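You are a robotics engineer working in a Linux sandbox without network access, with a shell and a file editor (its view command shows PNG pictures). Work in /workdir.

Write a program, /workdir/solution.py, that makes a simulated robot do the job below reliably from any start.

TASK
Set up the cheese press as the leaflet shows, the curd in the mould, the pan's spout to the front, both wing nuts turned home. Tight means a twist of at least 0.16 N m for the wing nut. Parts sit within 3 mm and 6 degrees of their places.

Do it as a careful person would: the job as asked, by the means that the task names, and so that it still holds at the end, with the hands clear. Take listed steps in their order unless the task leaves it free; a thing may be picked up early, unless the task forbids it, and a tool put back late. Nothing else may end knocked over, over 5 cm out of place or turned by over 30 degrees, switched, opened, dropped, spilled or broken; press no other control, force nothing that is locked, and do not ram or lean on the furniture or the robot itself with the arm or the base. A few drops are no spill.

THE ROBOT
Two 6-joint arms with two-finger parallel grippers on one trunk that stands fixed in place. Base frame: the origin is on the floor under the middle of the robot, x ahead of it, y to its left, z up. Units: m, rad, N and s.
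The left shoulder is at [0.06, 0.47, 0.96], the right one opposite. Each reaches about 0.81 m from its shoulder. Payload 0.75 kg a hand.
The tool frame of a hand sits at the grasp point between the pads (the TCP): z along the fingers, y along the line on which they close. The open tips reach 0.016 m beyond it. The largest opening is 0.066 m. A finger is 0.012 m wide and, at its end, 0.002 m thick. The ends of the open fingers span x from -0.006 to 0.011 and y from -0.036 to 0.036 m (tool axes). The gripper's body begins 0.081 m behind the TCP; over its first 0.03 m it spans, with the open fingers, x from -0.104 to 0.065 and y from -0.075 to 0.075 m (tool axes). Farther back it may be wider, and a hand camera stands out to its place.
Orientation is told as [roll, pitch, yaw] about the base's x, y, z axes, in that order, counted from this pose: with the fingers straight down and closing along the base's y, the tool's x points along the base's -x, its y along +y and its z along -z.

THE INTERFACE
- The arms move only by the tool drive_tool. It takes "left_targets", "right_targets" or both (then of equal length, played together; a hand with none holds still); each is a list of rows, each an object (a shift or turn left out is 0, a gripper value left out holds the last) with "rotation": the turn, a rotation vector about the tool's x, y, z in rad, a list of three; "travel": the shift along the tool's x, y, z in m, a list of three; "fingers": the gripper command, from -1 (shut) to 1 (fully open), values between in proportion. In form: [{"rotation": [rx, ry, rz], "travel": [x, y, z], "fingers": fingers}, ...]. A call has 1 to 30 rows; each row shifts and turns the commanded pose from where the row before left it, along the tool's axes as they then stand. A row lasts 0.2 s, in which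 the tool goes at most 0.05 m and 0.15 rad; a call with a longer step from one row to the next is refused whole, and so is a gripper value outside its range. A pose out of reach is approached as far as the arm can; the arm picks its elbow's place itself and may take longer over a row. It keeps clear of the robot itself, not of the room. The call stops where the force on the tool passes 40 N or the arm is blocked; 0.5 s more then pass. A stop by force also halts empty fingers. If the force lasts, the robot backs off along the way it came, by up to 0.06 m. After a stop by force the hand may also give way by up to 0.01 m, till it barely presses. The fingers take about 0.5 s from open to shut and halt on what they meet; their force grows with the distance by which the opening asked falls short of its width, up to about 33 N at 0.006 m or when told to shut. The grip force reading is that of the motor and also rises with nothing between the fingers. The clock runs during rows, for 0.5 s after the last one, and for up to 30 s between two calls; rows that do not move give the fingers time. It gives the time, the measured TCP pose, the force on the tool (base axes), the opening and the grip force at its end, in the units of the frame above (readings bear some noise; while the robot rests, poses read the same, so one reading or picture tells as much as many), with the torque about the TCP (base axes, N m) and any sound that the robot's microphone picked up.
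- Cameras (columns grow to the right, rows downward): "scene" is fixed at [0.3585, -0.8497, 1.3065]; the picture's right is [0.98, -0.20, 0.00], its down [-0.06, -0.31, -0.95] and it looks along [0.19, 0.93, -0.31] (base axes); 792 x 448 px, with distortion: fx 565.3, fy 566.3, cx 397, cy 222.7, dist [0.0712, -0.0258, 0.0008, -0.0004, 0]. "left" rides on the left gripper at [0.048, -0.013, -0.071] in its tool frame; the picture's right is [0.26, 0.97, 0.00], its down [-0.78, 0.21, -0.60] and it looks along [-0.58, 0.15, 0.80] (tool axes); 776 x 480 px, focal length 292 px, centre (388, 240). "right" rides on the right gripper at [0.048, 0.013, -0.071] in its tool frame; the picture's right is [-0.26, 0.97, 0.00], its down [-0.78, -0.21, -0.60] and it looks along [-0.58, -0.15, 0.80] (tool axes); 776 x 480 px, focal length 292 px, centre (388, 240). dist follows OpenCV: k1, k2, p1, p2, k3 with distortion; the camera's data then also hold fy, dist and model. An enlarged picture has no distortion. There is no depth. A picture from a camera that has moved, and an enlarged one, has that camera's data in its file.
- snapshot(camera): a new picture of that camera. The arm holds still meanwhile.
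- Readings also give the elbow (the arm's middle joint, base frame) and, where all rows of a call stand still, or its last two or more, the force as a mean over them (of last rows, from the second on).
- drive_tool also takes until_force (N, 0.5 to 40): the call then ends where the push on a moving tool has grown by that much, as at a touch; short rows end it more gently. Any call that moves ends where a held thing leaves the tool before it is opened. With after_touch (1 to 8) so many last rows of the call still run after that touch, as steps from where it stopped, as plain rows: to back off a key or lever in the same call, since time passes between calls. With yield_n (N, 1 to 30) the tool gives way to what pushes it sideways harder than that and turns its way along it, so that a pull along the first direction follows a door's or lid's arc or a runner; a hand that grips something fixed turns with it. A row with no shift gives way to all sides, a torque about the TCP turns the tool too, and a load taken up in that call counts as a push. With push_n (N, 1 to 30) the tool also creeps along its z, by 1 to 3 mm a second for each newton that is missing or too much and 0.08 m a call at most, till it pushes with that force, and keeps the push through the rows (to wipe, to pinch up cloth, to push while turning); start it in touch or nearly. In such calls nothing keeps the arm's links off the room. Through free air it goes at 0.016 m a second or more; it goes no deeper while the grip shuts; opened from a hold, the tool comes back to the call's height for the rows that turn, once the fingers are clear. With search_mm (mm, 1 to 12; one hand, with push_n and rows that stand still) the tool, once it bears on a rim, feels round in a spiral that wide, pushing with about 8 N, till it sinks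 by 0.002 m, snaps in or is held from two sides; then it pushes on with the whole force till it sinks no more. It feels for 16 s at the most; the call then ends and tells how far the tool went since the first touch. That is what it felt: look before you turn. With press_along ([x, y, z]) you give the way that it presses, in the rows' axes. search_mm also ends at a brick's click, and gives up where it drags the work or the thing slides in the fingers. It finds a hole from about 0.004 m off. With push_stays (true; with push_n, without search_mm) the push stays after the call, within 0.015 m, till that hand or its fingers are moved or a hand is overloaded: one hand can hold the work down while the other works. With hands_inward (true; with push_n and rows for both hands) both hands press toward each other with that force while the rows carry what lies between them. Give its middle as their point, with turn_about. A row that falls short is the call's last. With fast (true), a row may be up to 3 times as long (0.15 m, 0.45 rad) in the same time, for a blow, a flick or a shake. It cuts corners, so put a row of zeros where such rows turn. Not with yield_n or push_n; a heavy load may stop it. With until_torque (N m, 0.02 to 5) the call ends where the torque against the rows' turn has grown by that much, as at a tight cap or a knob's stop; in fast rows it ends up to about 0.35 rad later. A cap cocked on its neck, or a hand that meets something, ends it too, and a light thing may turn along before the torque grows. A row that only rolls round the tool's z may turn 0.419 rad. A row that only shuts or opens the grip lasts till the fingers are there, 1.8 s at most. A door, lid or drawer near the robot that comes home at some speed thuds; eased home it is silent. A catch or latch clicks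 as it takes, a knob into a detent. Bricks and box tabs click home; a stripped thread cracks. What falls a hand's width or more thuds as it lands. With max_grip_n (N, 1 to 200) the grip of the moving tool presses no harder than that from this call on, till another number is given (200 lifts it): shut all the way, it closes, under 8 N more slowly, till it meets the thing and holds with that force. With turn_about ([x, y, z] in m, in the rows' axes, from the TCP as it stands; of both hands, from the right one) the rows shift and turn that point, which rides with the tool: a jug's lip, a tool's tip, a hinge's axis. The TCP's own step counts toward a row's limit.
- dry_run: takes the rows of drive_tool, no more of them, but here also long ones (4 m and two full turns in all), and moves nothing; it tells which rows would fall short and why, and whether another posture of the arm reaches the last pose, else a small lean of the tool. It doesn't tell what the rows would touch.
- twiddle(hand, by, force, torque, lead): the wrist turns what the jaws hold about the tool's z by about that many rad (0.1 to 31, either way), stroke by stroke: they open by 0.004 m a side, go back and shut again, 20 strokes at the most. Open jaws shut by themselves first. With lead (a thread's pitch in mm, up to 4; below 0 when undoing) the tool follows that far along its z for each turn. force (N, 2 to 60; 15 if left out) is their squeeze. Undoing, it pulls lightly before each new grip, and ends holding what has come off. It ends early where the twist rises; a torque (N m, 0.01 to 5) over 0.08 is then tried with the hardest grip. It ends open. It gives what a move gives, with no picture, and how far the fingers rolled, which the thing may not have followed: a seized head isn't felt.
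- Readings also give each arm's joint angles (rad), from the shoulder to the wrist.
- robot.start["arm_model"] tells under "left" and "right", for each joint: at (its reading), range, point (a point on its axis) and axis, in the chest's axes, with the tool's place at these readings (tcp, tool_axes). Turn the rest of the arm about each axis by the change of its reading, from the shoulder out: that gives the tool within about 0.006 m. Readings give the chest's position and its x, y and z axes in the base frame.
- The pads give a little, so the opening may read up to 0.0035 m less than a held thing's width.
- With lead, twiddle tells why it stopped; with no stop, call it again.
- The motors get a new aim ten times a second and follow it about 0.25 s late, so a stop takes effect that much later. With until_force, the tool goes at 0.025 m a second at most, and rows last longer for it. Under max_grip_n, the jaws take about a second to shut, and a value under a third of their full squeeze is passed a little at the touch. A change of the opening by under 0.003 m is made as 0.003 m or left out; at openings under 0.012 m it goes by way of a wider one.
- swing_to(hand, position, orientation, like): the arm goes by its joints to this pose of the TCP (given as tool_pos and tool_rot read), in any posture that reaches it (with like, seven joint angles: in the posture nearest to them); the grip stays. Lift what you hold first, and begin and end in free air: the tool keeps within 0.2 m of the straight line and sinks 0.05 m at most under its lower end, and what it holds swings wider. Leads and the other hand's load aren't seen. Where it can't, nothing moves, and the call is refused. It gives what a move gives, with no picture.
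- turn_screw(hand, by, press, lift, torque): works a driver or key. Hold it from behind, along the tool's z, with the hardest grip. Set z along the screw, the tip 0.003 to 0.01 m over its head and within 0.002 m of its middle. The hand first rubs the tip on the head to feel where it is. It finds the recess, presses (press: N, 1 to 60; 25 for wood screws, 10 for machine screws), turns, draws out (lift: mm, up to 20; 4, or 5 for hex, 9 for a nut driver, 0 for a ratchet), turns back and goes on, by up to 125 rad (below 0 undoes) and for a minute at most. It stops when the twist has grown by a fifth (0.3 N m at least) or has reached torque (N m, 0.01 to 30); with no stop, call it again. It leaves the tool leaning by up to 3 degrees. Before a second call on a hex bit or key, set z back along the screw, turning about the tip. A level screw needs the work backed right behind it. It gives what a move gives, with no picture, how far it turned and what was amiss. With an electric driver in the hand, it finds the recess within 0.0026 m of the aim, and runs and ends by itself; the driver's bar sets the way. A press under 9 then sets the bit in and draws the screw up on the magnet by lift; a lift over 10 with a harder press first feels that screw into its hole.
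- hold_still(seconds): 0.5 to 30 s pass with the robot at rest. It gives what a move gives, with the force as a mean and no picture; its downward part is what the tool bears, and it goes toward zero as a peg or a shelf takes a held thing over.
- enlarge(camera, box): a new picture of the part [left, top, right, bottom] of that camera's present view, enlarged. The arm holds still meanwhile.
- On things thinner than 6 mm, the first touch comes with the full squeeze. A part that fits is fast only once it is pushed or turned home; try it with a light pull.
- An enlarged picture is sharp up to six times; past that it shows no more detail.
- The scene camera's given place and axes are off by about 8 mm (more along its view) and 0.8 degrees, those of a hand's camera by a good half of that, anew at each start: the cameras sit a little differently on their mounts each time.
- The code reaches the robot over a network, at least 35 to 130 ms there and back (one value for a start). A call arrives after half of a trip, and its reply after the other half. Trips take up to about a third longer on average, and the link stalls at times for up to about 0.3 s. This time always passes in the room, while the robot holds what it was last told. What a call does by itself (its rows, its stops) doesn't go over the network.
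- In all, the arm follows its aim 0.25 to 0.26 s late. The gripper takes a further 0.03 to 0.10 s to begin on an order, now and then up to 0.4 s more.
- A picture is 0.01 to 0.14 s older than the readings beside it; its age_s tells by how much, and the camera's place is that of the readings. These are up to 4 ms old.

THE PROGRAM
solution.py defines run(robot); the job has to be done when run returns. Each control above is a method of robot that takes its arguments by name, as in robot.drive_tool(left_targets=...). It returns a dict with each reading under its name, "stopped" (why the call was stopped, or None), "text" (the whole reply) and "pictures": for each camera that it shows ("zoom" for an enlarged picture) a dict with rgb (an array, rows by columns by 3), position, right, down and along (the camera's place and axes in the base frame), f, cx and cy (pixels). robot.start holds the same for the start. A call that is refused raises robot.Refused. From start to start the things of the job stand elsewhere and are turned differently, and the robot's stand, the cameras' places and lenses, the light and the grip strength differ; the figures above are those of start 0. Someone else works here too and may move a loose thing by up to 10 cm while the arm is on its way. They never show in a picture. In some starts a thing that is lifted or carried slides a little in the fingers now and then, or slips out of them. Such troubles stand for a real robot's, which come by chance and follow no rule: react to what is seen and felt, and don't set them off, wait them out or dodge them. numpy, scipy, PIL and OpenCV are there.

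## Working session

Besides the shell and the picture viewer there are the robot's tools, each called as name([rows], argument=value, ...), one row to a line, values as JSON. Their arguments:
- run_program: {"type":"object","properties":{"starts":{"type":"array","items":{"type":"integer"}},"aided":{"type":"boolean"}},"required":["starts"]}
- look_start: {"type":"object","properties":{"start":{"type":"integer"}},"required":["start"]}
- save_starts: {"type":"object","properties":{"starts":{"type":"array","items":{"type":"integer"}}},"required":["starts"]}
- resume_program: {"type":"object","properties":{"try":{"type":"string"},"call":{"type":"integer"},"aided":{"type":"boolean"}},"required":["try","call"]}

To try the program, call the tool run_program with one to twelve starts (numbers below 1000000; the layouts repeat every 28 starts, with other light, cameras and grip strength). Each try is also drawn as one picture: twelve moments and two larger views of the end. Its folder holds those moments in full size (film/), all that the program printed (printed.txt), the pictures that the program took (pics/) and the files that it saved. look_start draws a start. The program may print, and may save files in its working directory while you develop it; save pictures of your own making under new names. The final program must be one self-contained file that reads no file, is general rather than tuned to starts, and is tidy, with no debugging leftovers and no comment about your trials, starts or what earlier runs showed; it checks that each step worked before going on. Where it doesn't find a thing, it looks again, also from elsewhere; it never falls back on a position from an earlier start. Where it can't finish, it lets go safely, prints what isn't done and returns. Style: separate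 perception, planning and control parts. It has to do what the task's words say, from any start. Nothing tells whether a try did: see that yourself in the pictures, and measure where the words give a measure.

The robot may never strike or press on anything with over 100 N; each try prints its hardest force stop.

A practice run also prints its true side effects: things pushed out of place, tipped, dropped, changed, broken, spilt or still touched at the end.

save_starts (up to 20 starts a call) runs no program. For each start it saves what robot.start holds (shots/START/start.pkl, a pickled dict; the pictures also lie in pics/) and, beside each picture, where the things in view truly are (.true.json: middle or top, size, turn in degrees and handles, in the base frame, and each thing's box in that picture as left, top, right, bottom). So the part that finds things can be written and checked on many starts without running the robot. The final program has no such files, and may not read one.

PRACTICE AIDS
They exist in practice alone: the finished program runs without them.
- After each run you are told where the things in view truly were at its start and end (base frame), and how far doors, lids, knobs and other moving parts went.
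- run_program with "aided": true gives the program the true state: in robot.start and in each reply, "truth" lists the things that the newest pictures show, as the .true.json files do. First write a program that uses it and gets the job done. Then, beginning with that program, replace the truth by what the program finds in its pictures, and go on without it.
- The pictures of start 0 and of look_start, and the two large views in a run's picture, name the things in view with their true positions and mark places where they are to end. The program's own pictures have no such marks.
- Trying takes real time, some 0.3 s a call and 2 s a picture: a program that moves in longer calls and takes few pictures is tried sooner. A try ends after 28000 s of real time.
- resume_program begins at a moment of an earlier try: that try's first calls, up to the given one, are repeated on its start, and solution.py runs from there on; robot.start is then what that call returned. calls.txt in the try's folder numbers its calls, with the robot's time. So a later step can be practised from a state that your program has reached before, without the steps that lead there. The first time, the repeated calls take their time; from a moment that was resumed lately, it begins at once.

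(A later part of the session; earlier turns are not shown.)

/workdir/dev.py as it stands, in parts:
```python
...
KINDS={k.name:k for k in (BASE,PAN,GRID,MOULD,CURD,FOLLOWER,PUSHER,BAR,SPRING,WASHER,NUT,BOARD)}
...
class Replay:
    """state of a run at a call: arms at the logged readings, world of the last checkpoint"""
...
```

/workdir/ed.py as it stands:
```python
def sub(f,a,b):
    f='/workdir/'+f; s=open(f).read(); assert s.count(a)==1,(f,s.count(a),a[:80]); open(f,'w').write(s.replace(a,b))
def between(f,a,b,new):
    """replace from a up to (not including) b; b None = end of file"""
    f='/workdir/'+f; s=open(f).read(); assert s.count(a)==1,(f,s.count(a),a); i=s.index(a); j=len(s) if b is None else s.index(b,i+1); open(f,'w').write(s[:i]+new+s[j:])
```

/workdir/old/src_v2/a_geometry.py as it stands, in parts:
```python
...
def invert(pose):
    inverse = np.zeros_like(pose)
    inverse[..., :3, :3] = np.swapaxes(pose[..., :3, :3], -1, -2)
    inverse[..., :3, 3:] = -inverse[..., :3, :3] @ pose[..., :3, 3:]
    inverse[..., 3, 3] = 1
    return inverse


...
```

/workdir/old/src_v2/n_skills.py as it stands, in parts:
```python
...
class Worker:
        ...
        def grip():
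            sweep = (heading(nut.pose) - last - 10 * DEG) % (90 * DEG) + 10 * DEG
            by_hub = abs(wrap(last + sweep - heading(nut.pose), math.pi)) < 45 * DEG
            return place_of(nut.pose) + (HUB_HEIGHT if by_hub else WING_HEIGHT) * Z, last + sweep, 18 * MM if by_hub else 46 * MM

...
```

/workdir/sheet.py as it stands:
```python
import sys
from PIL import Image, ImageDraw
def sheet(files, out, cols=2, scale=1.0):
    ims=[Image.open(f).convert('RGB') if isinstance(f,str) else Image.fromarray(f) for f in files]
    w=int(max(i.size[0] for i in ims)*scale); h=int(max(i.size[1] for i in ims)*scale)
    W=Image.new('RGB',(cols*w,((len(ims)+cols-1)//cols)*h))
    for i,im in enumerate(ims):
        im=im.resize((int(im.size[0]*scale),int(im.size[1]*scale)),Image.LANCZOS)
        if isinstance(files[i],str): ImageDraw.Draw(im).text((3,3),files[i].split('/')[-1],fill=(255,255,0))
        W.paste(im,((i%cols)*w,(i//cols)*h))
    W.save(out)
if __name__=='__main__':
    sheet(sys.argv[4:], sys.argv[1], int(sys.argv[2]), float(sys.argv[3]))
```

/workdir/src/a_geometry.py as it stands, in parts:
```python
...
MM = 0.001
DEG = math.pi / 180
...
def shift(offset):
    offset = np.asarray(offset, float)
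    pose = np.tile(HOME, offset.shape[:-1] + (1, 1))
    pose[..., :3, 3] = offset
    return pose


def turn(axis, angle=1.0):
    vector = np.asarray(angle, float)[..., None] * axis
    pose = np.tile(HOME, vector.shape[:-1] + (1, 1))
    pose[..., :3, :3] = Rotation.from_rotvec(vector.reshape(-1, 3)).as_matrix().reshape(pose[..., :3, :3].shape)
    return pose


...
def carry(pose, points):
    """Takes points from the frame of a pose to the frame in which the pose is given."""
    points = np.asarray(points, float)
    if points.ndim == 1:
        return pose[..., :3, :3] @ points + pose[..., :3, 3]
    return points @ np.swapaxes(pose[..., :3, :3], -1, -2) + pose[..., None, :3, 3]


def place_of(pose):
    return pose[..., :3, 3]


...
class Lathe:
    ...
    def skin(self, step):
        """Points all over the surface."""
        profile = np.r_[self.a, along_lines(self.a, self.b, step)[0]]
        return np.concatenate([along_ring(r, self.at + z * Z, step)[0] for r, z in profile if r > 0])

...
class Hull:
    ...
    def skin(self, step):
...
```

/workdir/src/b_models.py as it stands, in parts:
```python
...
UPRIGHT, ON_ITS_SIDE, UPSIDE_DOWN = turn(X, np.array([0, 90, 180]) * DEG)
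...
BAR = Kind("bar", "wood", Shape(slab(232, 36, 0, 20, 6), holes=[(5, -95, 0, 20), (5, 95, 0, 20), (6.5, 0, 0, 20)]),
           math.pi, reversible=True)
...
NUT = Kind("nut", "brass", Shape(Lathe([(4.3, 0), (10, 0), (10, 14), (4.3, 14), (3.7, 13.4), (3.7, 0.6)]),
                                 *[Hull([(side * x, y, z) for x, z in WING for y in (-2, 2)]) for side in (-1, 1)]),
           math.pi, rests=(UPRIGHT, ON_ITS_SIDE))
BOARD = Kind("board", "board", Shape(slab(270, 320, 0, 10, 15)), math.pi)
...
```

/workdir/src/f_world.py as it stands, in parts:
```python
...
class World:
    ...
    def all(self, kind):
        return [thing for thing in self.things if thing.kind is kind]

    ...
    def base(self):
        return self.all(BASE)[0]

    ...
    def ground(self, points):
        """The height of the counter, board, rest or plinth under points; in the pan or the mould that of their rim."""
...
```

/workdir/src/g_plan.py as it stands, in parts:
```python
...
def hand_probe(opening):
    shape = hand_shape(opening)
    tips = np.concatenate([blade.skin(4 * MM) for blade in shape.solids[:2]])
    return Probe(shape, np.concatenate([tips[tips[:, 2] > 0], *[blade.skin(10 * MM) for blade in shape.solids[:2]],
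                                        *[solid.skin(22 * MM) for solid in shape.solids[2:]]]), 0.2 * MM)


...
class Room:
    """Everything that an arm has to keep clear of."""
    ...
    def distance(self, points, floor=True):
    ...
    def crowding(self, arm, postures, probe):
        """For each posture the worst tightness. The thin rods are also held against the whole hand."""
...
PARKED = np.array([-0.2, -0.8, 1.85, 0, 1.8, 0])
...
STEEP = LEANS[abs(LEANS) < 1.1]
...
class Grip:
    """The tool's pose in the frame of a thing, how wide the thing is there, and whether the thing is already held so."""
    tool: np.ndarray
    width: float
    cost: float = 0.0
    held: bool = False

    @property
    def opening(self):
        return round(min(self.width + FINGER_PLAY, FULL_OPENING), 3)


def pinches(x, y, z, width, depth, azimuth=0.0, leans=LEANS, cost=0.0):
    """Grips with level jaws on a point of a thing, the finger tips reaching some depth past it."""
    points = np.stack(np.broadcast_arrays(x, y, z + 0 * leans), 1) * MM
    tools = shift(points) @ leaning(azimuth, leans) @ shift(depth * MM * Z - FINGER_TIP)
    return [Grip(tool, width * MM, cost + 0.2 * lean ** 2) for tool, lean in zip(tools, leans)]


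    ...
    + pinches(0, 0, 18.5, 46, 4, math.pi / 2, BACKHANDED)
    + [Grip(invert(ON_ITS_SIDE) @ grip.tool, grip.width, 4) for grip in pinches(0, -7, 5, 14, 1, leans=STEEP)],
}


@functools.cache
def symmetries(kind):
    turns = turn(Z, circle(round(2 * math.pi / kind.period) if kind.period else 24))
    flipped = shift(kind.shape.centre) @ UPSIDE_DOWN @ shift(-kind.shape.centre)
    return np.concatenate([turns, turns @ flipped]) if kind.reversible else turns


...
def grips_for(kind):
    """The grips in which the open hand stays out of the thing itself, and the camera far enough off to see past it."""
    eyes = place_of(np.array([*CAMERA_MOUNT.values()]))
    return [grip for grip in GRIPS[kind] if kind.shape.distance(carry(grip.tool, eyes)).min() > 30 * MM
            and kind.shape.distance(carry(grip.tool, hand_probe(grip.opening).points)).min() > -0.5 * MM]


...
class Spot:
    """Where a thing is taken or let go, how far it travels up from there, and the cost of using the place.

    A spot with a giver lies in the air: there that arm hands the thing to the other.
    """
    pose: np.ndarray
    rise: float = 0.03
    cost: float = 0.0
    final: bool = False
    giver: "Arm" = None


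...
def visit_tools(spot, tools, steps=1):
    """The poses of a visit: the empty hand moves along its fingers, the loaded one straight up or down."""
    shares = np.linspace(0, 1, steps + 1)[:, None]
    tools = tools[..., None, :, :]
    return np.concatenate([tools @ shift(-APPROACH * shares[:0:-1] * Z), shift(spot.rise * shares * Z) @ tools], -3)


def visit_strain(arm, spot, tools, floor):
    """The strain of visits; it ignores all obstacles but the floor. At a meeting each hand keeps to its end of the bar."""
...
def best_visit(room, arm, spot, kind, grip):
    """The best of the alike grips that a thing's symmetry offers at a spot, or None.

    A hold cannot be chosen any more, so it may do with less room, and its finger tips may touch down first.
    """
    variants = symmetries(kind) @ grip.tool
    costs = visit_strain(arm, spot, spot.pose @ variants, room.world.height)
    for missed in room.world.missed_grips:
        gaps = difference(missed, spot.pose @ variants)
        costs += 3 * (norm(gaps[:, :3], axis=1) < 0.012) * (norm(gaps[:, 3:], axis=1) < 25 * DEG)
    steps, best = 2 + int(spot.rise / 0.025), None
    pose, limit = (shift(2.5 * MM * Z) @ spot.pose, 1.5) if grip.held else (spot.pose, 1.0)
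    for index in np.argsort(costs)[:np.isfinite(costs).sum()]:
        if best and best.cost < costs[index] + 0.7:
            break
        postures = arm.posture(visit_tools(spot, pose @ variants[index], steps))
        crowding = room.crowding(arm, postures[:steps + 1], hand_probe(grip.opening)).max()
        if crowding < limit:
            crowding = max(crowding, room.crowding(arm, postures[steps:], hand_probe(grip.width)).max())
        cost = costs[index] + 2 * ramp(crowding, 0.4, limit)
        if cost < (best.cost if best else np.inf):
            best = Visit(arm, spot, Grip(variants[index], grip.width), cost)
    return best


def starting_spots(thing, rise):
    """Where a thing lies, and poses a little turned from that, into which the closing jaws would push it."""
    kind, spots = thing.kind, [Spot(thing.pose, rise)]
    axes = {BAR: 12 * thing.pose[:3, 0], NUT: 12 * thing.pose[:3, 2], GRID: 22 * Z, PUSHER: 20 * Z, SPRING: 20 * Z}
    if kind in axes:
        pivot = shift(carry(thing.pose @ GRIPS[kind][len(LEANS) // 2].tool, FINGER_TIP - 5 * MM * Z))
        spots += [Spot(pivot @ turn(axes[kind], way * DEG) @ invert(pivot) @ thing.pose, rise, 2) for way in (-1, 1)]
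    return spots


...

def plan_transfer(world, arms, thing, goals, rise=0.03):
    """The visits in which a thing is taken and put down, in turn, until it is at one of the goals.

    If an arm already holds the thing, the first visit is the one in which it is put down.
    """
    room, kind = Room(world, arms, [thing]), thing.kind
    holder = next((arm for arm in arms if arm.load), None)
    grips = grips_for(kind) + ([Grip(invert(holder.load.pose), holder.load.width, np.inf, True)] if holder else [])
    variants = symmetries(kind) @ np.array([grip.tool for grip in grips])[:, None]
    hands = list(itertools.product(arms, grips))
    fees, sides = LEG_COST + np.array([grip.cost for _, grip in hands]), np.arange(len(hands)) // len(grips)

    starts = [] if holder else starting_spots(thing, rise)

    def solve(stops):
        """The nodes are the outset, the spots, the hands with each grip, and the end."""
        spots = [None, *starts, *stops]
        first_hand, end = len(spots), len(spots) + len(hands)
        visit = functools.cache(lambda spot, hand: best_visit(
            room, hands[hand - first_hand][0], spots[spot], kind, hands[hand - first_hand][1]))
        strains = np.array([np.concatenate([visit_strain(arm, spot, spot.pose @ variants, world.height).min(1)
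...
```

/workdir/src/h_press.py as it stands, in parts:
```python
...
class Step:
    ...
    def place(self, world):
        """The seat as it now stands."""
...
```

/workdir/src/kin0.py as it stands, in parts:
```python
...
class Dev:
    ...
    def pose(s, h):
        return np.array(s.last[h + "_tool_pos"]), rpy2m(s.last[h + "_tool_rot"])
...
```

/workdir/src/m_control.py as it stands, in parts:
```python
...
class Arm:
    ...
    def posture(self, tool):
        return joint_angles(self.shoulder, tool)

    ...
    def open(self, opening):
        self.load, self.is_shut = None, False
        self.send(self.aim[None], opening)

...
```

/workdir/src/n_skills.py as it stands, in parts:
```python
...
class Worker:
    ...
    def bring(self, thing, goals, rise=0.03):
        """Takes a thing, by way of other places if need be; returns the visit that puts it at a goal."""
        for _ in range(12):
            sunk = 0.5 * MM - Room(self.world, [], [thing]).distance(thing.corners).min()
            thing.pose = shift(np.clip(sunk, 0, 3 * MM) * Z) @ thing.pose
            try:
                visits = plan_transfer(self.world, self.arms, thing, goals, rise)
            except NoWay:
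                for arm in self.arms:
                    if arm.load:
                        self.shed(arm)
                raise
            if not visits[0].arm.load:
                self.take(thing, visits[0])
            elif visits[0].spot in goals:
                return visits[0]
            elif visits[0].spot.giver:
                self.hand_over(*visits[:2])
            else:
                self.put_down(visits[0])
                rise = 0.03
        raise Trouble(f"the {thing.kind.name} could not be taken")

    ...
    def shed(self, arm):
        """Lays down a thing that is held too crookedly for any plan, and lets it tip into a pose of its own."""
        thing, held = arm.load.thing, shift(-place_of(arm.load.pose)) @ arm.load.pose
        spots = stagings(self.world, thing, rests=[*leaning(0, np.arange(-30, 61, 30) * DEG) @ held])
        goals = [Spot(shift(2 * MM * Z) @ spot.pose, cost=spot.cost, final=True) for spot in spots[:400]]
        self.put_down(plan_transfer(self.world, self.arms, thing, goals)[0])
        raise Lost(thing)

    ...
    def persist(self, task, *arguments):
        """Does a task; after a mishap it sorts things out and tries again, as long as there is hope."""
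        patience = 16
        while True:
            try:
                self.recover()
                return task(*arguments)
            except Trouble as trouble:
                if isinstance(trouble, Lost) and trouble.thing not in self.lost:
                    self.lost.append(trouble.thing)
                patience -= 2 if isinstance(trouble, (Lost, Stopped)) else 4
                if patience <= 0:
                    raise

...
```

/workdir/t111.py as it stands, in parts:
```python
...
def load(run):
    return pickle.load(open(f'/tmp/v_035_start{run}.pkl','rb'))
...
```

```bash
cd /workdir && cat t98.py; sed -n 60,120p dev.py; sed -n 60,130p src/b_models.py; cat t123.py | head -30
```

```text
"""stress: plans with displaced things. t98.py mode seed starts..."""
exec(open('t97.py').read().split("if __name__")[0])
mode=sys.argv[1]; rng=np.random.default_rng(int(sys.argv[2]))
for s in map(int,sys.argv[3:]):
    W=load_world(s); rb=FakeRobot(s); arms=[Arm(rb,k) for k in ('right','left')]
    for a in arms: a.reading=PARKED*a.mirror
    base=W.all(BASE)[0]
    tb=[t for t in all_truth(s) if t['name']=='press base'][0]; base.pose=shift(place_of(base.pose))@turn(Z,heading(base.pose)+(0 if abs(wrap(heading(base.pose)-tb['yaw']*DEG))<1.5 else math.pi))
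    base.pose=plan_workplace(W,arms); base.pose=shift([*rng.uniform(-.008,.008,2),0])@base.pose@turn(Z,rng.uniform(-3,3)*DEG); done=[]; out=[]
    for step in STEPS:
        t=[t for t in W.all(step.kind) if t not in done][0]; t0=time.time(); old=t.pose
        if mode.startswith('only') and t.kind.name not in mode: pass
        elif mode!='lying' or (len(t.kind.rests)>1 and step.x<=0):
            for _ in range(40):
                rest=t.kind.rests[1] if mode=='lying' else old if t.kind is not BAR else levelled(old)
                P=turn(Z,rng.uniform(-3.14,3.14) if mode=='lying' else rng.uniform(-.3,.3))@shift(-place_of(rest))@rest@shift(-t.kind.shape.centre)
                P=shift([*(carry(old,t.kind.shape.centre)[:2]+rng.uniform(.03,.1)*unit(rng.normal(size=2))),0])@P
                pts=carry(P,t.kind.shape.skin(t.kind.shape.radius/5)); g=W.ground(pts)
                P=shift((g.max()-pts[:,2].min())*Z)@P
                if (np.ptp(g)<1e-3 or t.kind is BAR) and Room(W,[],[t,*W.all(BOARD)]).distance(carry(P,t.kind.shape.skin(t.kind.shape.radius/5))+1e-3*Z,floor=False).min()>(.008 if t.kind is not BAR else -.001) and pts[:,0].min()>W.front and min(b.distance(carry(P,t.kind.shape.centre)[None])[0] for b in W.all(BOARD))<.06: t.pose=P; break
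            t.pose=shift(np.clip(0.5*MM-Room(W,[],[t]).distance(t.corners).min(),0,3*MM)*Z)@t.pose
            try:
                V=plan_transfer(W,arms,t,step.goals(base.pose@step.seat)); out.append('%s%d'%(step.kind.name[:2],len(V)//2)+('!OFF' if any(v.spot.giver and v.spot.cost>15 for v in V) else '')+('(%ds)'%(time.time()-t0) if time.time()-t0>20 else ''))
            except Trouble as e: out.append('**%s@%s y%d**'%(step.kind.name,(t.centre[:2]*1e3).round().astype(int).tolist(),heading(t.pose)/DEG))
        t.pose=base.pose@step.seat; done.append(t); W.seated[step]=t
    print(s,*out,flush=True)
            pickle.dump((h,{k:(a.offsets,a.mount) for k,a in arms.items()}),open(cf,'wb'))
        h,c=pickle.load(open(cf,'rb'))
        for k,a in arms.items(): a.flaws,a.mount=np.c_[np.zeros((6,3)),JOINT_AXES*c[k][0][:,None]],c[k][1]
        for s in shots: s.calibrate()
    return arms,shots,h
def true_pose(t,height=None):
    """pose with origin at the foot, for upright things"""
    return shift([*t['centre'][:2],t['foot_top_z'][0]])@turn(Z,t['yaw']*DEG)
def measure_shared(make,par,groups,spread,reaches=(2,1,.6,.4,.4,.4),fixed=(),sig=3.0,jit=(3e-4,3e-4,3e-4,1e-3,1e-3,1e-3)):
    """groups: [(views,pose)]; one pose for each group"""
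    par=dict(par); names=[k for k in par if k not in fixed]; poses=[g[1].copy() for g in groups]; p0=dict(par); nv=len(groups); tot=np.zeros((nv,6))
    for reach in reaches:
        rows=[]; s=make(**par); step=s.radius/40
        for i,(views,_) in enumerate(groups):
          for v in views:
            T=poses[i]; eye=carry(invert(T),v.eye)
            P,D=s.edges(eye,step); Pw=carry(T,P); m=v.shows(Pw,[(s,T)]); piv=shift(carry(T,s.centre))
            if m.sum()<10: continue
            tr=trace_edges(v,Pw[m],D[m]@T[:3,:3].T,piv,reach*MM)
            G=np.zeros((m.sum(),len(names)+6*nv)); G[:,len(names)+6*i:len(names)+6*i+6]=tr.gain
            for j,k in enumerate(names):
                for e in (1e-3,-1e-3,1e-4):
                    P2=make(**{**par,k:par[k]+e}).edges(eye,step)[0]
                    if P2.shape==P.shape and abs(P2-P).max()<1e-4: G[:,j]=(((P2-P)[m]@T[:3,:3].T)*tr.gain[:,:3]).sum(1)/e; break
            tr.gain=G; rows.append(vars(tr).values())
        tr=EdgeTrace(*joined(rows)); sp=np.r_[[sig]*len(names),np.tile(spread,nv)]; st=np.zeros(len(sp))
        cur=np.r_[[par[k]-p0[k] for k in names],tot.ravel()]
        for tol in (3,2.5,2,1.5,1.2):
            o,t=matched_edges(tr,st,tol); W=tr.gain.T*t*.3
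            H=W@tr.gain+np.diag(sp**-2.); st=np.linalg.solve(H,W@o-cur/sp**2)
        for j,k in enumerate(names): par[k]+=st[j]
        for i in range(nv):
            piv=shift(carry(poses[i],s.centre)); d=st[len(names)+6*i:][:6]; tot[i]+=d; poses[i]=piv@nudge(d)@invert(piv)@poses[i]
    sd=np.sqrt(np.diag(np.linalg.inv(H)))
    print(' '.join(f'{k}={par[k]:.2f}({sd[j]:.2f})' for j,k in enumerate(names)),'support %.2f'%t.mean())
    return par,poses
KIND={'press base':'base','drip pan':'pan','draining grid':'grid','cheese mould':'mould','wrapped curd':'curd','follower disc':'follower','pusher block':'pusher','pressure bar':'bar','press spring':'spring','spring washer':'washer','wing nut':'nut','press parts board':'board','dairy board':'board'}
def survey_run(s): return ('010' if s<6 else '013' if s<17 else '019')+'_start%d'%s
def all_truth(s):
    T={}
    for c in ('scene','left','right'):
        f=f'/workdir/shots/{s%28}/pics/000_{c}.true.json'
        if os.path.exists(f):
            for t in json.load(open(f))['things']:
                if t['name'] in KIND: T[(t['name'],tuple(t['centre']))]=t
    return list(T.values())
KINDS={k.name:k for k in (BASE,PAN,GRID,MOULD,CURD,FOLLOWER,PUSHER,BAR,SPRING,WASHER,NUT,BOARD)}
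SHAPES={n:k.shape for n,k in KINDS.items()}

def load_world(s):
    h,things,fx,bd,fr,sd=pickle.load(open('/workdir/old/w%d.pkl'%s,'rb')); W=World(h); W.things=[Thing(KINDS[n],T) for n,T in things]
    W.fixtures=[(RESTS,fx),(STAKES,fx)]; W.backdrop=bd; W.front=fr; W.side=sd; W.chart=Chart(*WORKPLACE,Survey.CELL); return W
class Replay:
    """state of a run at a call: arms at the logged readings, world of the last checkpoint"""
    def __init__(s,run,call):
        s.run=run; s.log=pickle.load(open(f"/workdir/runs/{run}/log.pkl","rb")); start=int(run.split('start')[-1])
        n=max(k for k in (int(f.split('_')[-1][:-4]) for f in glob.glob(f'/workdir/runs/{run}/state_*.pkl')) if k<=call)
        d=pickle.load(open(f'/workdir/runs/{run}/state_{n}.pkl','rb')); rb=FakeRobot(start); s.arms=[Arm(rb,k) for k in ('right','left')]
        for a,c in zip(s.arms,d['cal']):
            if len(c)==3: a.flaws,a.mount,a.told_mount=c
            else: a.flaws,a.mount=np.c_[np.zeros((6,3)),JOINT_AXES*c[0][:,None]],c[1]
RODS = [Lathe([(0, 0), (7.2, 0), (7.2, 6.5), (3.8, 6.5), (3.8, 206), (3, 207), (0, 207)], (x, 0, 28)) for x in (-95, 95)]
ROD_END = Shape(Lathe([(0, -13), (3.8, -13), (3.8, -1), (3, 0), (0, 0)]))
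PEGS = [Lathe([(0, 0), (3.5, 0), (3.5, 7), (1.5, 9.5), (0, 9.5)], (x, y, 28)) for x in (-45.7, 45.7) for y in (-45.7, 45.7)]
RESTS = Shape(*[box((-18, 18), (y - 8, y + 8), (10, 18)) for y in (-20, -85)])
STAKES = Shape(*[Lathe([(0, 0), (3.5, 0), (3.5, 16), (0, 16)], (0, y, 10)) for y in (50, 110)])
UPRIGHT, ON_ITS_SIDE, UPSIDE_DOWN = turn(X, np.array([0, 90, 180]) * DEG)


@dataclass(eq=False)
class Kind:
    """A kind of thing. Its shape repeats after a turn by the period (0: round), and if reversible, upside down."""
    name: str
    material: str
    shape: Shape
    period: float = 0.0
    reversible: bool = False
    rests: tuple = (UPRIGHT,)


BASE = Kind("base", "wood", Shape(PLINTH, *RODS, *PEGS), math.pi)
PAN = Kind("pan", "pale", Shape(
    Lathe([(0, 0), (60, 0), (60, 18), (57.4, 18), (56.4, 17), (56.4, 3.5), (0, 3.5)]),
    box((-9, -7), (-88, -59), (1.5, 14.4)), box((7, 9), (-88, -59), (1.5, 14.4)), box((-7, 7), (-88, -59), (1.5, 4))),
    2 * math.pi)
GRID = Kind("grid", "green", Shape(
    Lathe([(0, 0), (55.6, 0), (55.6, 5), (45.1, 5), (45.1, 11), (42.8, 11), (40.8, 8.8), (40.8, 5), (0, 5)]),
    box((49, 53), (-10, 10), (5, 34))), 2 * math.pi)
MOULD = Kind("mould", "pale", Shape(Lathe([(36.4, 1), (37.7, 0), (40.1, 0), (40.1, 75), (37.7, 75), (36.4, 74)])),
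             reversible=True, rests=(UPRIGHT, ON_ITS_SIDE))
CURD = Kind("curd", "curd", Shape(Lathe([(0, 0), (29, 0), (32, 4), (32, 51), (28, 55), (0, 55)])), reversible=True,
            rests=(UPRIGHT, ON_ITS_SIDE))
FOLLOWER = Kind("follower", "blue", Shape(Lathe([(0, 0), (35.8, 0), (35.8, 10), (9, 10), (9, 26), (7, 28), (0, 28)])))
PUSHER = Kind("pusher", "wood", Shape(
    Lathe([(11, 0), (18, 0), (18, 50), (6, 50), (6, 62), (4, 64), (0, 64), (0, 21), (9.7, 21), (9.7, 1.5)])),
    rests=(UPRIGHT, ON_ITS_SIDE))
BAR = Kind("bar", "wood", Shape(slab(232, 36, 0, 20, 6), holes=[(5, -95, 0, 20), (5, 95, 0, 20), (6.5, 0, 0, 20)]),
           math.pi, reversible=True)
SPRING = Kind("spring", "coil", Shape(Lathe([(6.3, 0.4), (8.7, 0.4), (8.7, 39.6), (6.3, 39.6)])), reversible=True,
              rests=(UPRIGHT, ON_ITS_SIDE))
WASHER = Kind("washer", "dark", Shape(Lathe([(5.3, 0), (14, 0), (14, 5), (5.3, 5), (4.55, 4.2), (4.55, 0.8)])), reversible=True)
NUT = Kind("nut", "brass", Shape(Lathe([(4.3, 0), (10, 0), (10, 14), (4.3, 14), (3.7, 13.4), (3.7, 0.6)]),
                                 *[Hull([(side * x, y, z) for x, z in WING for y in (-2, 2)]) for side in (-1, 1)]),
           math.pi, rests=(UPRIGHT, ON_ITS_SIDE))
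BOARD = Kind("board", "board", Shape(slab(270, 320, 0, 10, 15)), math.pi)


def squeezed_curd(jaws, opening):
    """The curd's shape between jaws that close along a direction."""
    points = CURD.shape.skin(8 * MM)
    return Shape(Hull((points - np.outer(points @ jaws, jaws) * (1 - opening / 2 / CURD.shape.high[0])) / MM))
import sys,re,glob,pickle,numpy as np
NAMES={'pan':'drip pan','grid':'draining grid','mould':'cheese mould','curd':'wrapped curd','follower':'follower disc','pusher':'pusher block','bar':'pressure bar','spring':'press spring','washer':'spring washer','nut':'wing nut'}
for f in sorted(sum([glob.glob(f'/workdir/runs/{r}_start*/log.txt') for r in sys.argv[1:]],[])):
    holds=[];cur=None;kind=None
    for l in open(f):
        m=re.match(r'#(\d+) t(\d+)',l)
        if not m: continue
        n,t=int(m.group(1)),int(m.group(2))
        k=re.search(r' take  (\w+)\[',l)
        if k: cur=[k.group(1),n,None,[]]; holds.append(cur)
        if 'turn_home' in l or ' slide ' in l: cur=None
        if not cur: continue
        if 'shut ->' in l: cur[2]=t
        k=re.search(r'load \w+ v1 sup (\S+) d \[(.*?)\] \[(.*?)\]',l)
        if k and cur[2] and float(k.group(1))>.3:
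            d=np.linalg.norm(np.fromstring(k.group(2),sep=' ')); a=np.linalg.norm(np.fromstring(k.group(3),sep=' '))
            if (d>3.2 or a>7) and not(cur[3] and cur[3][-1].startswith('%d:'%(t-cur[2]))): cur[3].append('%d:%.0fmm/%.0f'%(t-cur[2],d,a))
        if 'FEEL' in l: cur[3].append('F')
        if 'left the tool' in l and cur[2] and not(cur[3] and 'SLIP' in cur[3][-1]): cur[3].append('%d:SLIP'%(t-cur[2]))
    print(f.split('/')[-2],len(holds),'; '.join('%s#%d '%(h[0],h[1])+' '.join(h[3][:7]) for h in holds if any(x!='F' for x in h[3])))
```

```bash
cd /workdir && python3 t123.py 038 2>&1 | tail -40; for s in 102 104 97; do grep -A6 '!!' runs/038_start$s/log.txt | cut -c1-200 | head -24; echo; done
```

```text
038_start100 16 pan#69 9:8mm/5; follower#234 1:4mm/4
038_start102 18 follower#257 6:3mm/2 12:SLIP; pusher#307 6:3mm/3 8:3mm/3 11:4mm/3 13:4mm/3 14:4mm/3; bar#355 21:4mm/3 24:6mm/4; nut#560 7:3mm/4
038_start103 21 pan#78 6:8mm/6; pan#95 2:4mm/1; curd#209 9:4mm/3 16:4mm/4 18:4mm/3; bar#309 7:3mm/5; washer#448 15:4mm/1 19:4mm/1 22:4mm/1 24:4mm/1
038_start104 18 pan#68 1:4mm/3; grid#136 2:7mm/6 11:8mm/7 15:3mm/8 18:2mm/8 20:2mm/8; follower#242 20:7mm/11; bar#334 12:4mm/4 14:4mm/3 21:4mm/3 25:4mm/3 28:4mm/3 31:4mm/4 34:4mm/4; nut#505 4:3mm/4 6:3mm/4 13:3mm/4 16:3mm/4 17:3mm/4; nut#534 F 27:4mm/4
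038_start107 7 pan#55 2:4mm/3; mould#141 1:3mm/2; curd#169 8:3mm/1; bar#276 6:SLIP
038_start85 19 curd#239 23:3mm/4 25:3mm/2
038_start95 22 pan#193 1:15mm/5; grid#220 18:6mm/3
038_start96 14 pan#139 25:4mm/4 32:4mm/3
038_start97 16 washer#425 5:8mm/4
038_start99 16 pan#106 2:5mm/2; curd#243 18:2mm/9 26:3mm/2 28:3mm/2 36:3mm/1 38:3mm/3 40:4mm/7; washer#559 5:4mm/3
#272 t436 r868    !! run Stopped the left arm was stopped: stopped in row 2 (left hand): the held thing left the tool; the commanded pose is now the measured one
#272 t436 r868   !! fit Stopped the left arm was stopped: stopped in row 2 (left hand): the held thing left the tool; the commanded pose is now the measured one
#273 t438 r869  find_again  follower[ 358.  149. 1086.] t0
#280 t448 r884   fit392 > follower v2 sup 0.91 d [-0.43  0.51  0.04] [-0.  -0.1 -0. ]
#280 t448 r884   fit393 > follower v2 sup 0.91 d [-0.43  0.51  9.92] [-0.  -0.1 -0. ]
#280 t448 r884  checkpoint 278 fit  step4:follower
#280 t448 r884  fit  step4:follower
#280 t448 r884   plan_transfer -> [<left lean 10 az -44 at [ 362.  151. 1026.] c0.2> <left lean 9 az -41 at [ 379.  161. 1007.] c0.1 FINAL>] 0s

#780 t1301 r2644   !! turn_home Lost the base was lost from sight
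#780 t1301 r2644  find_again  base[ 387.  115. 1034.] t0
#780 t1301 r2644   look_round 
#816 t1358 r2738   fit575 s press v4 sup 0.43 d [ -9.78 -10.14   0.22] [ 0.   0.  -4.6]
#816 t1358 r2744   fit576 s press v4 sup 0.41 d [-2.87 -4.84  1.03] [ 0.  -0.   2.7]
#816 t1358 r2744  checkpoint 816 turn_home  step12:nut
#816 t1358 r2744  turn_home  step12:nut
--
#997 t1739 r3592     !! plan_strokes NoWay no arm can turn the nut
#1001 t1743 r3597    settle 4 [ 0.97 -0.09 -1.35]
#1002 t1744 r3599    shut -> 17.7 F [4.8, -3.8, 3.4]
#1007 t1754 r3619    fit610 nut nut v1 sup 0.69 d [1.25 1.33 0.13] [ 0.  -0.  -5.1]
#1007 t1754 r3619    STROKE hub 0.3 10/45 h217.2 y137 TRUE z218 y137 b93 w18.9 Mz -0.07  row 19 (left torque grew by the amount a 
#1008 t1755 r3620    settle 1 [-0.1   0.67 -0.6 ]
#1009 t1756 r3622    shut -> 17.7 F [-3.7, 0.5, 0.5]

#907 t1678 r3310     !! plan_strokes NoWay no arm can turn the nut
#908 t1679 r3311    settle 1 [-0.87 -0.1  -1.36]
#909 t1680 r3313    shut -> 17.6 F [7.6, -3.0, 1.0]
#914 t1691 r3336    fit583 nut nut v1 sup 0.71 d [-0.34 -0.22 -0.08] [-0.  -0.  -1.9]
#914 t1691 r3336    STROKE hub 0.3 7/36 h216.9 y109 TRUE z218 y110 b-85 w19.0 Mz -0.04  row 17 (left torque grew by the amount a 
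#917 t1694 r3339    settle 3 [-0.61 -0.43  0.64]
#918 t1695 r3342    shut -> 17.6 F [-4.0, 0.5, 0.1]
```

```bash
cd /workdir && cat > t126.py <<'E'
"""things dropped beside the press: is there any grip?"""
exec(open('dev.py').read())
import re
def takes(W,arms,th,grips):
    room=Room(W,arms,[th])
    for spot in starting_spots(th,.03):
        for g in grips:
            for a in arms:
                if best_visit(room,a,spot,th.kind,g): return True
    return False
def cases(s,rng,n):
    run='038_start%d'%s
    for c,name in re.findall(r'checkpoint (\d+) fit  step\d+:(\w+)',open(f'runs/{run}/log.txt').read()):
        R=Replay(run,int(c)); W=R.world
        for a in R.arms: a.reading=PARKED*a.mirror; a.load=None
        free=[t for t in W.all(KINDS[name]) if t not in W.press]
        if not free: continue
        t=free[0]; skin=t.kind.shape.skin(t.kind.shape.radius/5); others=Room(W,[],[t,*W.all(BOARD)]); k=0
        for _ in range(400):
            rest=t.kind.rests[rng.integers(len(t.kind.rests))]
            P=turn(Z,rng.uniform(-3.14,3.14))@rest@shift(-t.kind.shape.centre)
            P=shift([*(place_of(W.base.pose)[:2]+rng.uniform(-.2,.2,2)),0])@P
            pts=carry(P,skin); g=W.ground(pts); P=shift((g.max()-pts[:,2].min())*Z)@P; pts=carry(P,skin)
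            gap=W.base.distance(pts).min()
            if (np.ptp(g)<1e-3 or t.kind is BAR) and 0<gap<.03 and others.distance(pts+1e-3*Z,floor=False).min()>.0005 and carry(P,t.kind.shape.centre)[0]>W.front+.005 and carry(P,t.kind.shape.centre)[0]<place_of(W.base.pose)[0]+.06:
                t.pose=P; k+=1; yield run,c,R,t,gap,rest is not UPRIGHT and not np.allclose(rest,UPRIGHT)
                if k==n: break
if __name__=='__main__':
    rng=np.random.default_rng(1); out=[]
    for s in map(int,sys.argv[1:]):
        for run,c,R,t,gap,lying in cases(s,rng,2):
            ok=takes(R.world,R.arms,t,grips_for(t.kind)); out.append((run,c,t.kind.name,lying,ok,gap,t.pose))
    pickle.dump(out,open('/tmp/drop%s.pkl'%sys.argv[1],'wb'))
E
export OMP_NUM_THREADS=1 OPENBLAS_NUM_THREADS=1; time ( timeout 200 python3 t126.py 85 95 96 97 & timeout 200 python3 t126.py 99 100 102 103; wait ); python3 - <<'E'
import pickle,collections
o=sum([pickle.load(open(f'/tmp/drop{s}.pkl','rb')) for s in (85,99)],[])
d=collections.defaultdict(list)
for r in o: d[r[2],r[3]].append(r)
for k,v in d.items(): print(k,sum(not r[4] for r in v),'/',len(v),[round(r[5]*1000) for r in v if not r[4]])
E
```

```text
('mould', False) 0 / 9 []
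('curd', False) 0 / 9 []
('curd', True) 0 / 7 []
('follower', False) 0 / 18 []
('pusher', False) 0 / 10 []
('bar', False) 0 / 16 []
('spring', False) 1 / 20 [0]
('spring', True) 2 / 12 [4, 10]
('washer', False) 1 / 32 [11]
('nut', True) 1 / 20 [0]
('nut', False) 4 / 12 [12, 9, 2, 0]
('pan', False) 0 / 6 []
('grid', False) 0 / 10 []
('mould', True) 0 / 5 []
('pusher', True) 0 / 6 []
real	0m43.004s
user	1m22.397s
sys	0m0.687s
```

```bash
cd /workdir && cat > t127.py <<'E'
exec(open('t126.py').read().split("if __name__")[0])
o=sum([pickle.load(open(f,'rb')) for f in glob.glob('/tmp/drop*.pkl')],[])
for run,c,name,lying,ok,gap,P in o:
    if ok: continue
    R=Replay(run,int(c)); W=R.world
    for a in R.arms: a.reading=PARKED*a.mirror; a.load=None
    t=[t for t in W.all(KINDS[name]) if t not in W.press][0]; t.pose=P
    room=Room(W,R.arms,[t]); res=[]
    extra={'nut':pinches(0,0,9,20,4)+pinches(0,0,9,20,4,20*DEG)+pinches(0,0,9,20,4,-20*DEG)+pinches(17,0,17,4,4)}.get(name,[])
    for play in (14*MM,7*MM):
      for grips in (grips_for(t.kind),extra):
        FINGER_PLAY=play; best=np.inf
        for spot in starting_spots(t,.03):
          for arm in R.arms:
            for g in grips:
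                var=symmetries(t.kind)@g.tool; cs=visit_strain(arm,spot,spot.pose@var,W.height)
                for i in np.flatnonzero(np.isfinite(cs)):
                    q=arm.posture(visit_tools(spot,spot.pose@var[i],3))
                    best=min(best,max(room.crowding(arm,q[:4],hand_probe(g.opening)).max(),room.crowding(arm,q[3:],hand_probe(g.width)).max()))
        res.append(round(float(best),2))
    print(run,c,name,lying,round(gap*1000),(carry(invert(W.base.pose),t.centre)*1000).round(),t.centre,res)
E
time python3 t127.py; grep -n "WING =" -A2 src/b_models.py; grep -n "FINGER_PLAY\|\.opening" src/*.py | grep -v "arm.opening\|self.opening" | cut -c1-170
```

```text
038_start85 497 washer False 11 [145.  31.   2.] [ 0.41 -0.11  0.92] [1.03, inf, 1.03, inf]
038_start95 474 spring True 4 [-118. -100.    8.] [ 0.47 -0.05  0.92] [5.85, inf, 1.81, inf]
038_start95 626 nut False 12 [ 10. 115.  12.] [0.4  0.19 0.93] [1.02, 0.22, 0.71, 0.22]
038_start97 454 nut True 0 [77. 19. 38.] [0.46 0.08 0.95] [1100.0, inf, 1100.0, inf]
038_start102 388 spring False 0 [-74. -27.  48.] [0.41 0.09 0.96] [1.12, inf, 0.65, inf]
038_start102 559 nut False 9 [-151.  -17.   12.] [0.41 0.01 0.93] [533.75, 0.51, 533.75, 0.49]
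038_start103 356 spring True 10 [-137.  -75.    9.] [ 0.53 -0.01  0.92] [1.04, inf, 1.04, inf]
038_start103 531 nut False 2 [ 17. 105.  12.] [0.38 0.18 0.93] [362.37, 0.22, 351.43, 0.22]
038_start103 567 nut False 0 [ 88. -25.  40.] [0.53 0.22 0.95] [841.0, 0.76, 841.0, 0.76]
56:WING = [(8, 2.7), (17.9, 8.1), (23, 18.3), (22.5, 21.1), (18.8, 24.2), (15.5, 23.9), (8, 15)]
57-
58-PLINTH, PLINTH_ROOM = slab(240, 160, 2, 28, 12), Shape(slab(280, 200, -10, 60, 30))
src/d_calibration.py:38:    blend, edges = views[0].repainted(np.median([view.rgb for view in views], 0)), FingerEdges(shots[0].opening)
src/g_plan.py:237:FINGER_PLAY, GENTLE_GRIP = 14 * MM, 5
src/g_plan.py:253:        return round(min(self.width + FINGER_PLAY, FULL_OPENING), 3)
src/g_plan.py:297:            and kind.shape.distance(carry(grip.tool, hand_probe(grip.opening).points)).min() > -0.5 * MM]
src/g_plan.py:363:        crowding = room.crowding(arm, postures[:steps + 1], hand_probe(grip.opening)).max()
src/h_press.py:124:    probe = hand_probe(grips[0].opening)
src/n_skills.py:183:        earlier = self.side_view(arm, thing, tool(APPROACH), grip.opening) if thing.kind is SPRING else []
src/n_skills.py:184:        self.travel(arm, arm.posture(tool(APPROACH)), grip.opening)
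src/n_skills.py:190:        grazing = Room(self.world, [], [thing]).distance(carry(tool(), hand_probe(grip.opening).points)).min() < 2 * MM
src/n_skills.py:194:                arm.open(grip.opening)
src/n_skills.py:205:            self.let_go(arm, grip.opening)
src/n_skills.py:217:                self.let_go(giver, giver.load.width + FINGER_PLAY)
src/n_skills.py:246:        self.let_go(arm, visit.grip.opening)
src/n_skills.py:350:                self.let_go(arm, visit.grip.opening)
src/n_skills.py:415:                arm.open(arm.load.width + FINGER_PLAY)
src/o_insertion.py:172:            self.worker.let_go(self.arm, self.visit.grip.opening)
real	1m2.654s
user	1m2.666s
sys	0m0.176s
```

```bash
cd /workdir && cp -r src old/src_039 && python3 - <<'E'
from ed import *
f='src/g_plan.py'
sub(f,'''leans=STEEP)],
}
''','''leans=STEEP)],
}
AWKWARD_GRIPS = {
    BAR: [grip for x in (-85, -55, 55, 85) for grip in pinches(x, 0, 14, 36, 6, leans=STEEP, cost=abs(x) / 20)],
    NUT: pinches(0, 0, 10, 20, 4, leans=STEEP, cost=2),
}
''')
sub(f,'''    """Where a thing is taken or let go, how far it travels up from there, and the cost of using the place.
''','''    """Where a thing is taken or let go, how far it travels up from there, what the place costs and how tight it may be.
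''')
sub(f,'''    cost: float = 0.0
    final: bool = False
''','''    cost: float = 0.0
    final: bool = False
    limit: float = 1.0
''')
sub(f,"if grip.held else (spot.pose, 1.0)","if grip.held else (spot.pose, spot.limit)")
sub(f,'''def starting_spots(thing, rise):''','''def starting_spots(thing, rise, limit):''')
sub(f,"kind, spots = thing.kind, [Spot(thing.pose, rise)]","kind, spots = thing.kind, [Spot(thing.pose, rise, limit=limit)]")
sub(f,'''        spots += [Spot(pivot @ turn(axes[kind], way * DEG) @ invert(pivot) @ thing.pose, rise, 2) for way in (-1, 1)]
''','''        turns = [pivot @ turn(axes[kind], way * DEG) @ invert(pivot) for way in (-1, 1)]
        spots += [Spot(turned @ thing.pose, rise, 2, limit=limit) for turned in turns]
''')
sub(f,"def plan_transfer(world, arms, thing, goals, rise=0.03):","def plan_transfer(world, arms, thing, goals, rise=0.03, cramped=False):")
sub(f,'''    If an arm already holds the thing, the first visit is the one in which it is put down.
''','''    If an arm already holds the thing, the first visit is the one in which it is put down.
    A thing in a cramped place may be taken with an awkward grip, and with less room.
''')
sub(f,'''    grips = grips_for(kind) + ([Grip(invert(holder.load.pose), holder.load.width, np.inf, True)] if holder else [])
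''','''    grips = grips_for(kind) + (AWKWARD_GRIPS.get(kind, []) if cramped else [])
    grips += [Grip(invert(holder.load.pose), holder.load.width, np.inf, True)] if holder else []
''')
sub(f,'''// len(grips)

    starts = [] if holder else starting_spots(thing, rise)''','''// len(grips)
    starts = [] if holder else starting_spots(thing, rise, 1.5 if cramped else 1.0)''')
f='src/n_skills.py'
sub(f,'''                        self.shed(arm)
                raise
''','''                        self.shed(arm)
                visits = plan_transfer(self.world, self.arms, thing, goals, rise, cramped=True)
''')
sub(f,'''            except Trouble as trouble:
                if isinstance(trouble, Lost)''','''            except Trouble as trouble:
                print(f"Mishap: {trouble}.")
                if isinstance(trouble, Lost)''')
E
grep -n "Spot(" src/*.py | cut -c1-190; ls exp; cat exp/harness.txt | cut -c1-220 | head -90
```

```text
src/g_plan.py:379:    kind, spots = thing.kind, [Spot(thing.pose, rise, limit=limit)]
src/g_plan.py:384:        spots += [Spot(turned @ thing.pose, rise, 2, limit=limit) for turned in turns]
src/g_plan.py:412:        spots += [Spot(pose, cost=cost) for pose, cost in zip(poses[usable], costs[usable])][:500]
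src/g_plan.py:421:        return [Spot(pose, cost=3) for pose in poses if any(part.kind is BAR for part in world.press)]
src/g_plan.py:427:    return [Spot(pose, cost=cost, giver=arm) for pose, cost in zip(poses, costs) if np.isfinite(cost) for arm in arms]
src/h_press.py:48:        return [Spot(shift(drop * MM * Z) @ seat @ turn(Z, yaw), (self.entry + 16 - self.height - drop) * MM,
src/h_press.py:129:        taking = np.array([visit_strain(arm, Spot(thing.pose), thing.pose @ symmetries(kind) @ grip.tool, world.height).min()
src/h_press.py:188:    probe, ways = hand_probe(ROD_OPENING), visit_tools(Spot(HOME, 0), tools, 2)[:, :3]
src/h_press.py:216:    base, spot, probe = world.base, Spot(world.base.pose, 0), hand_probe(ROD_OPENING)
src/n_skills.py:281:        self.put_down(self.bring(thing, [Spot(spot.pose, cost=spot.cost, final=True) for spot in spots[:300]]))
src/n_skills.py:287:        goals = [Spot(shift(2 * MM * Z) @ spot.pose, cost=spot.cost, final=True) for spot in spots[:400]]
src/n_skills.py:345:            visit, *others = plan_transfer(self.world, self.arms, part, [Spot(base.pose @ goal, 0, final=True)], 0)
cal.txt
e1.py
e10.py
e11.py
e12.py
e2.py
e3.py
e4.py
e5.py
e6.py
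e7.py
e8.py
e9.py
f1.py
f2.py
f3.py
f4.py
g1.py
harness.txt

# ---- dev harness ----
import base64 as _b64, zlib as _zl, sys as _sys, os as _os
KINDS = {k.name: k for k in (BASE, PAN, GRID, MOULD, CURD, FOLLOWER, PUSHER, BAR, SPRING, WASHER, NUT, BOARD)}
TRUE_NAME = {'base': 'press base', 'pan': 'drip pan', 'grid': 'draining grid', 'mould': 'cheese mould', 'curd': 'wrapped curd', 'follower': 'follower disc', 'pusher': 'pusher block', 'bar': 'pressure bar', 'spring': 'pre
class D: robot = None; first = 0; n = 0; depth = 0; t0 = _tm.time(); worker = None; draw = True
def L(*a):
    with open('log.txt', 'a') as f: print('#%d t%.0f r%.0f' % (D.first + len(D.robot.log), D.robot.last.get('time_s', 0), _tm.time() - D.t0), ' ' * D.depth, *a, file=f)
def pack(w):
    W = w.world
    return dict(cal=[(a.flaws, a.mount, a.told_mount) for a in w.arms], h=W.height, things=[(t.kind.name, t.pose) for t in W.things], fx=W.fixtures[0][1], front=W.front, side=W.side,
                bd=np.packbits(W.backdrop < 0), seated=[(STEPS.index(s), W.things.index(t)) for s, t in W.seated.items()])
def unpack(w, d):
    for a, c in zip(w.arms, d['cal']):
        if len(c) == 3: a.flaws, a.mount, a.told_mount = c
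        else: a.flaws, a.mount = np.c_[np.zeros((6, 3)), JOINT_AXES * c[0][:, None]], c[1]
    W = w.world = World(d['h']); W.things = [Thing(KINDS[n], T) for n, T in d['things']]; W.fixtures = [(RESTS, d['fx']), (STAKES, d['fx'])]; W.front, W.side = d['front'], d['side']
    W.chart = Chart(*WORKPLACE, Survey.CELL); sh = W.chart.spots.shape[:2]; f = np.unpackbits(d['bd'])[:sh[0] * sh[1]].reshape(sh)
    W.backdrop = (distance_transform_edt(1 - f) - distance_transform_edt(f)) * W.chart.cell
    W.seated = {STEPS[i]: W.things[j] for i, j in d['seated']}
def checkpoint(tag):
    w = D.worker
    if w.world is None or w.world.backdrop is None or any(a.load for a in w.arms): return
    n = D.first + max([0] + [e['n'] for e in D.robot.log if e['name'] in ('drive_tool', 'swing_to')])
    _pk.dump(pack(w), open('state_%d.pkl' % n, 'wb')); L('checkpoint', n, tag)
def _name(shape): return next((k.name for k in KINDS.values() if k.shape is shape), 'press' if isinstance(shape, Shape) else 'fingers')
_fit0, _seek0 = fit_pose, seek_pose
def fit_pose(*a, **k): return _logged(_fit0, *a, **k)
def seek_pose(*a, **k): return _logged(_seek0, *a, **k)
def _logged(_fit, views, shape, pose, spread, reaches, pivot=None, others=()):
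    new, support = _fit(views, shape, pose, spread, reaches, pivot, others)
    caller = _sys._getframe(2).f_code.co_name
    if caller == 'seek_pose': return new, support
    if caller not in ('measure_afresh', 'calibrate_camera'):
        D.n += 1; c = place_of(pivot) if pivot is not None and caller != 'measure_load' else carry(pose, shape.centre)
        L('fit%d' % D.n, caller[8:], _name(shape), 'v%d sup %.2f' % (len(views), support), 'd', (carry(new @ invert(pose), c) - c) * 1e3, (pose[:3, :3] @ difference(pose, new)[3:] / DEG).round(1))
        if D.draw:
            v = views[-1]; im = v.rgb[..., ::-1].copy()
            for u in v.project(visible_edges(v, shape, new, others, None)[0])[0]: cv2.circle(im, (int(u[0] * 16), int(u[1] * 16)), 16, (255, 0, 255), -1, cv2.LINE_AA, 4)
            cv2.putText(im, '%d %s %s %.2f' % (D.n, caller[8:], _name(shape), support), (5, 30), 0, 1, (0, 255, 255), 2)
            cv2.imwrite('fit%03d.jpg' % D.n, im, [cv2.IMWRITE_JPEG_QUALITY, 70])
    return new, support
def _say(x):
    if isinstance(x, Thing): return '%s%s t%d' % (x.kind.name, (x.centre * 1e3).round(), slant(x.pose) / DEG)
    if isinstance(x, Step): return 'step%d:%s' % (STEPS.index(x), x.kind.name)
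    if isinstance(x, Arm): return x.side
    if isinstance(x, Insertion): return '%s %s off %s' % (x.arm.side, x.part.kind.name, (x.off_by(0).mean(0) * 1e3).round(1))
    if isinstance(x, Pull): return '<%s rod %d %s>' % (x.arm.side, x.rod * 1e3, (x.travel[:2] * 1e3).round())
    if isinstance(x, Kind): return x.name
    if isinstance(x, Visit):
        T = x.spot.pose @ x.grip.tool
        return '<%s lean %d az %d at %s c%.1f%s>' % (x.arm.side, math.copysign(180 - slant(T) / DEG, -T[2, 0]), heading(T, 1) / DEG - 90, (place_of(x.spot.pose) * 1e3).round(), x.cost, ' FINAL' if x.spot.final else ' AIR
    if isinstance(x, (list, tuple)) and len(x) < 7: return '[' + ' '.join(map(_say, x)) + ']'
    if isinstance(x, np.ndarray): return '%s y%.0f' % ((place_of(x) * 1e3).round(), heading(x) / DEG) if x.shape == (4, 4) else str(x) if x.size < 7 else ''
    return '%.3g' % x if isinstance(x, (float, int)) else ''
def _traced(f, mark=False):
    def g(*a, **k):
        if mark: checkpoint(f.__name__ + ' ' + ' '.join(map(_say, a)))
        planning = f.__name__.startswith('plan') or f.__name__ == 'lettering'
        if not planning: L(f.__name__, *map(_say, a))
        D.depth += 1; t = _tm.time()
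        try: r = f(*a, **k)
        except Trouble as e: L('!!', f.__name__, type(e).__name__, e); raise
        except Exception: L('!! CRASH', _tb.format_exc()); raise
        finally: D.depth -= 1
        if planning: L(f.__name__, '->', _say(r), '%.0fs' % (_tm.time() - t))
        return r
    return g
for _n in TRACE_METHODS:
    if hasattr(Worker, _n): setattr(Worker, _n, _traced(getattr(Worker, _n), _n in MARKS))
for _n in 'run check_seat'.split(): setattr(Insertion, _n, _traced(getattr(Insertion, _n)))
for _n in 'plan_transfer plan_workplace plan_pull plan_strokes lettering'.split(): globals()[_n] = _traced(globals()[_n])
for _n in 'run_down tighten reach'.split(): setattr(Turning, _n, _traced(getattr(Turning, _n)))
_stroke, _tswing = Turning.stroke, Turning.swing
def _tsw(s, *a, **k):
    try: _tswing(s, *a, **k)
    finally:
        if 'until_torque' in k: D.note = 'w%.1f Mz %.2f %s %s' % (s.strokes.arm.opening * 1e3, D.robot.last[s.strokes.arm.side + '_moment'][2], (D.robot.last.get('stopped') or '')[10:62].replace(' hand): the', ''), D.rob
def _st(s, *a):
    kind = 'WING' if s.by_wings() else 'hub'; r = _stroke(s, *a)
    t = min(truth(NUT), key=lambda t: norm(np.array(t['centre']) - s.nut.centre), default=None); b = truth(BASE)
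    L('STROKE', kind, a[-1], '%.0f/%.0f h%.1f y%.0f' % (r[0] / DEG, r[1] / DEG, s.height * 1e3, heading(s.nut.pose) / DEG), t and b and 'TRUE z%.0f y%.0f b%.0f' % ((t['foot_top_z'][0] - b[0]['foot_top_z'][0]) * 1e3, t['y
    return r
Turning.stroke, Turning.swing = _st, _tsw
_settle = Arm.settle
def _s(a, tool, *r):
    n = len(D.robot.log); _settle(a, tool, *r); L('settle', len(D.robot.log) - n, (place_of(a.tool) - place_of(tool)) * 1e3)
Arm.settle = _s
def tpart(thing):
    t = min(truth(thing.kind), key=lambda t: norm(np.array(t['centre']) - thing.centre), default=None); b = truth(BASE)
```

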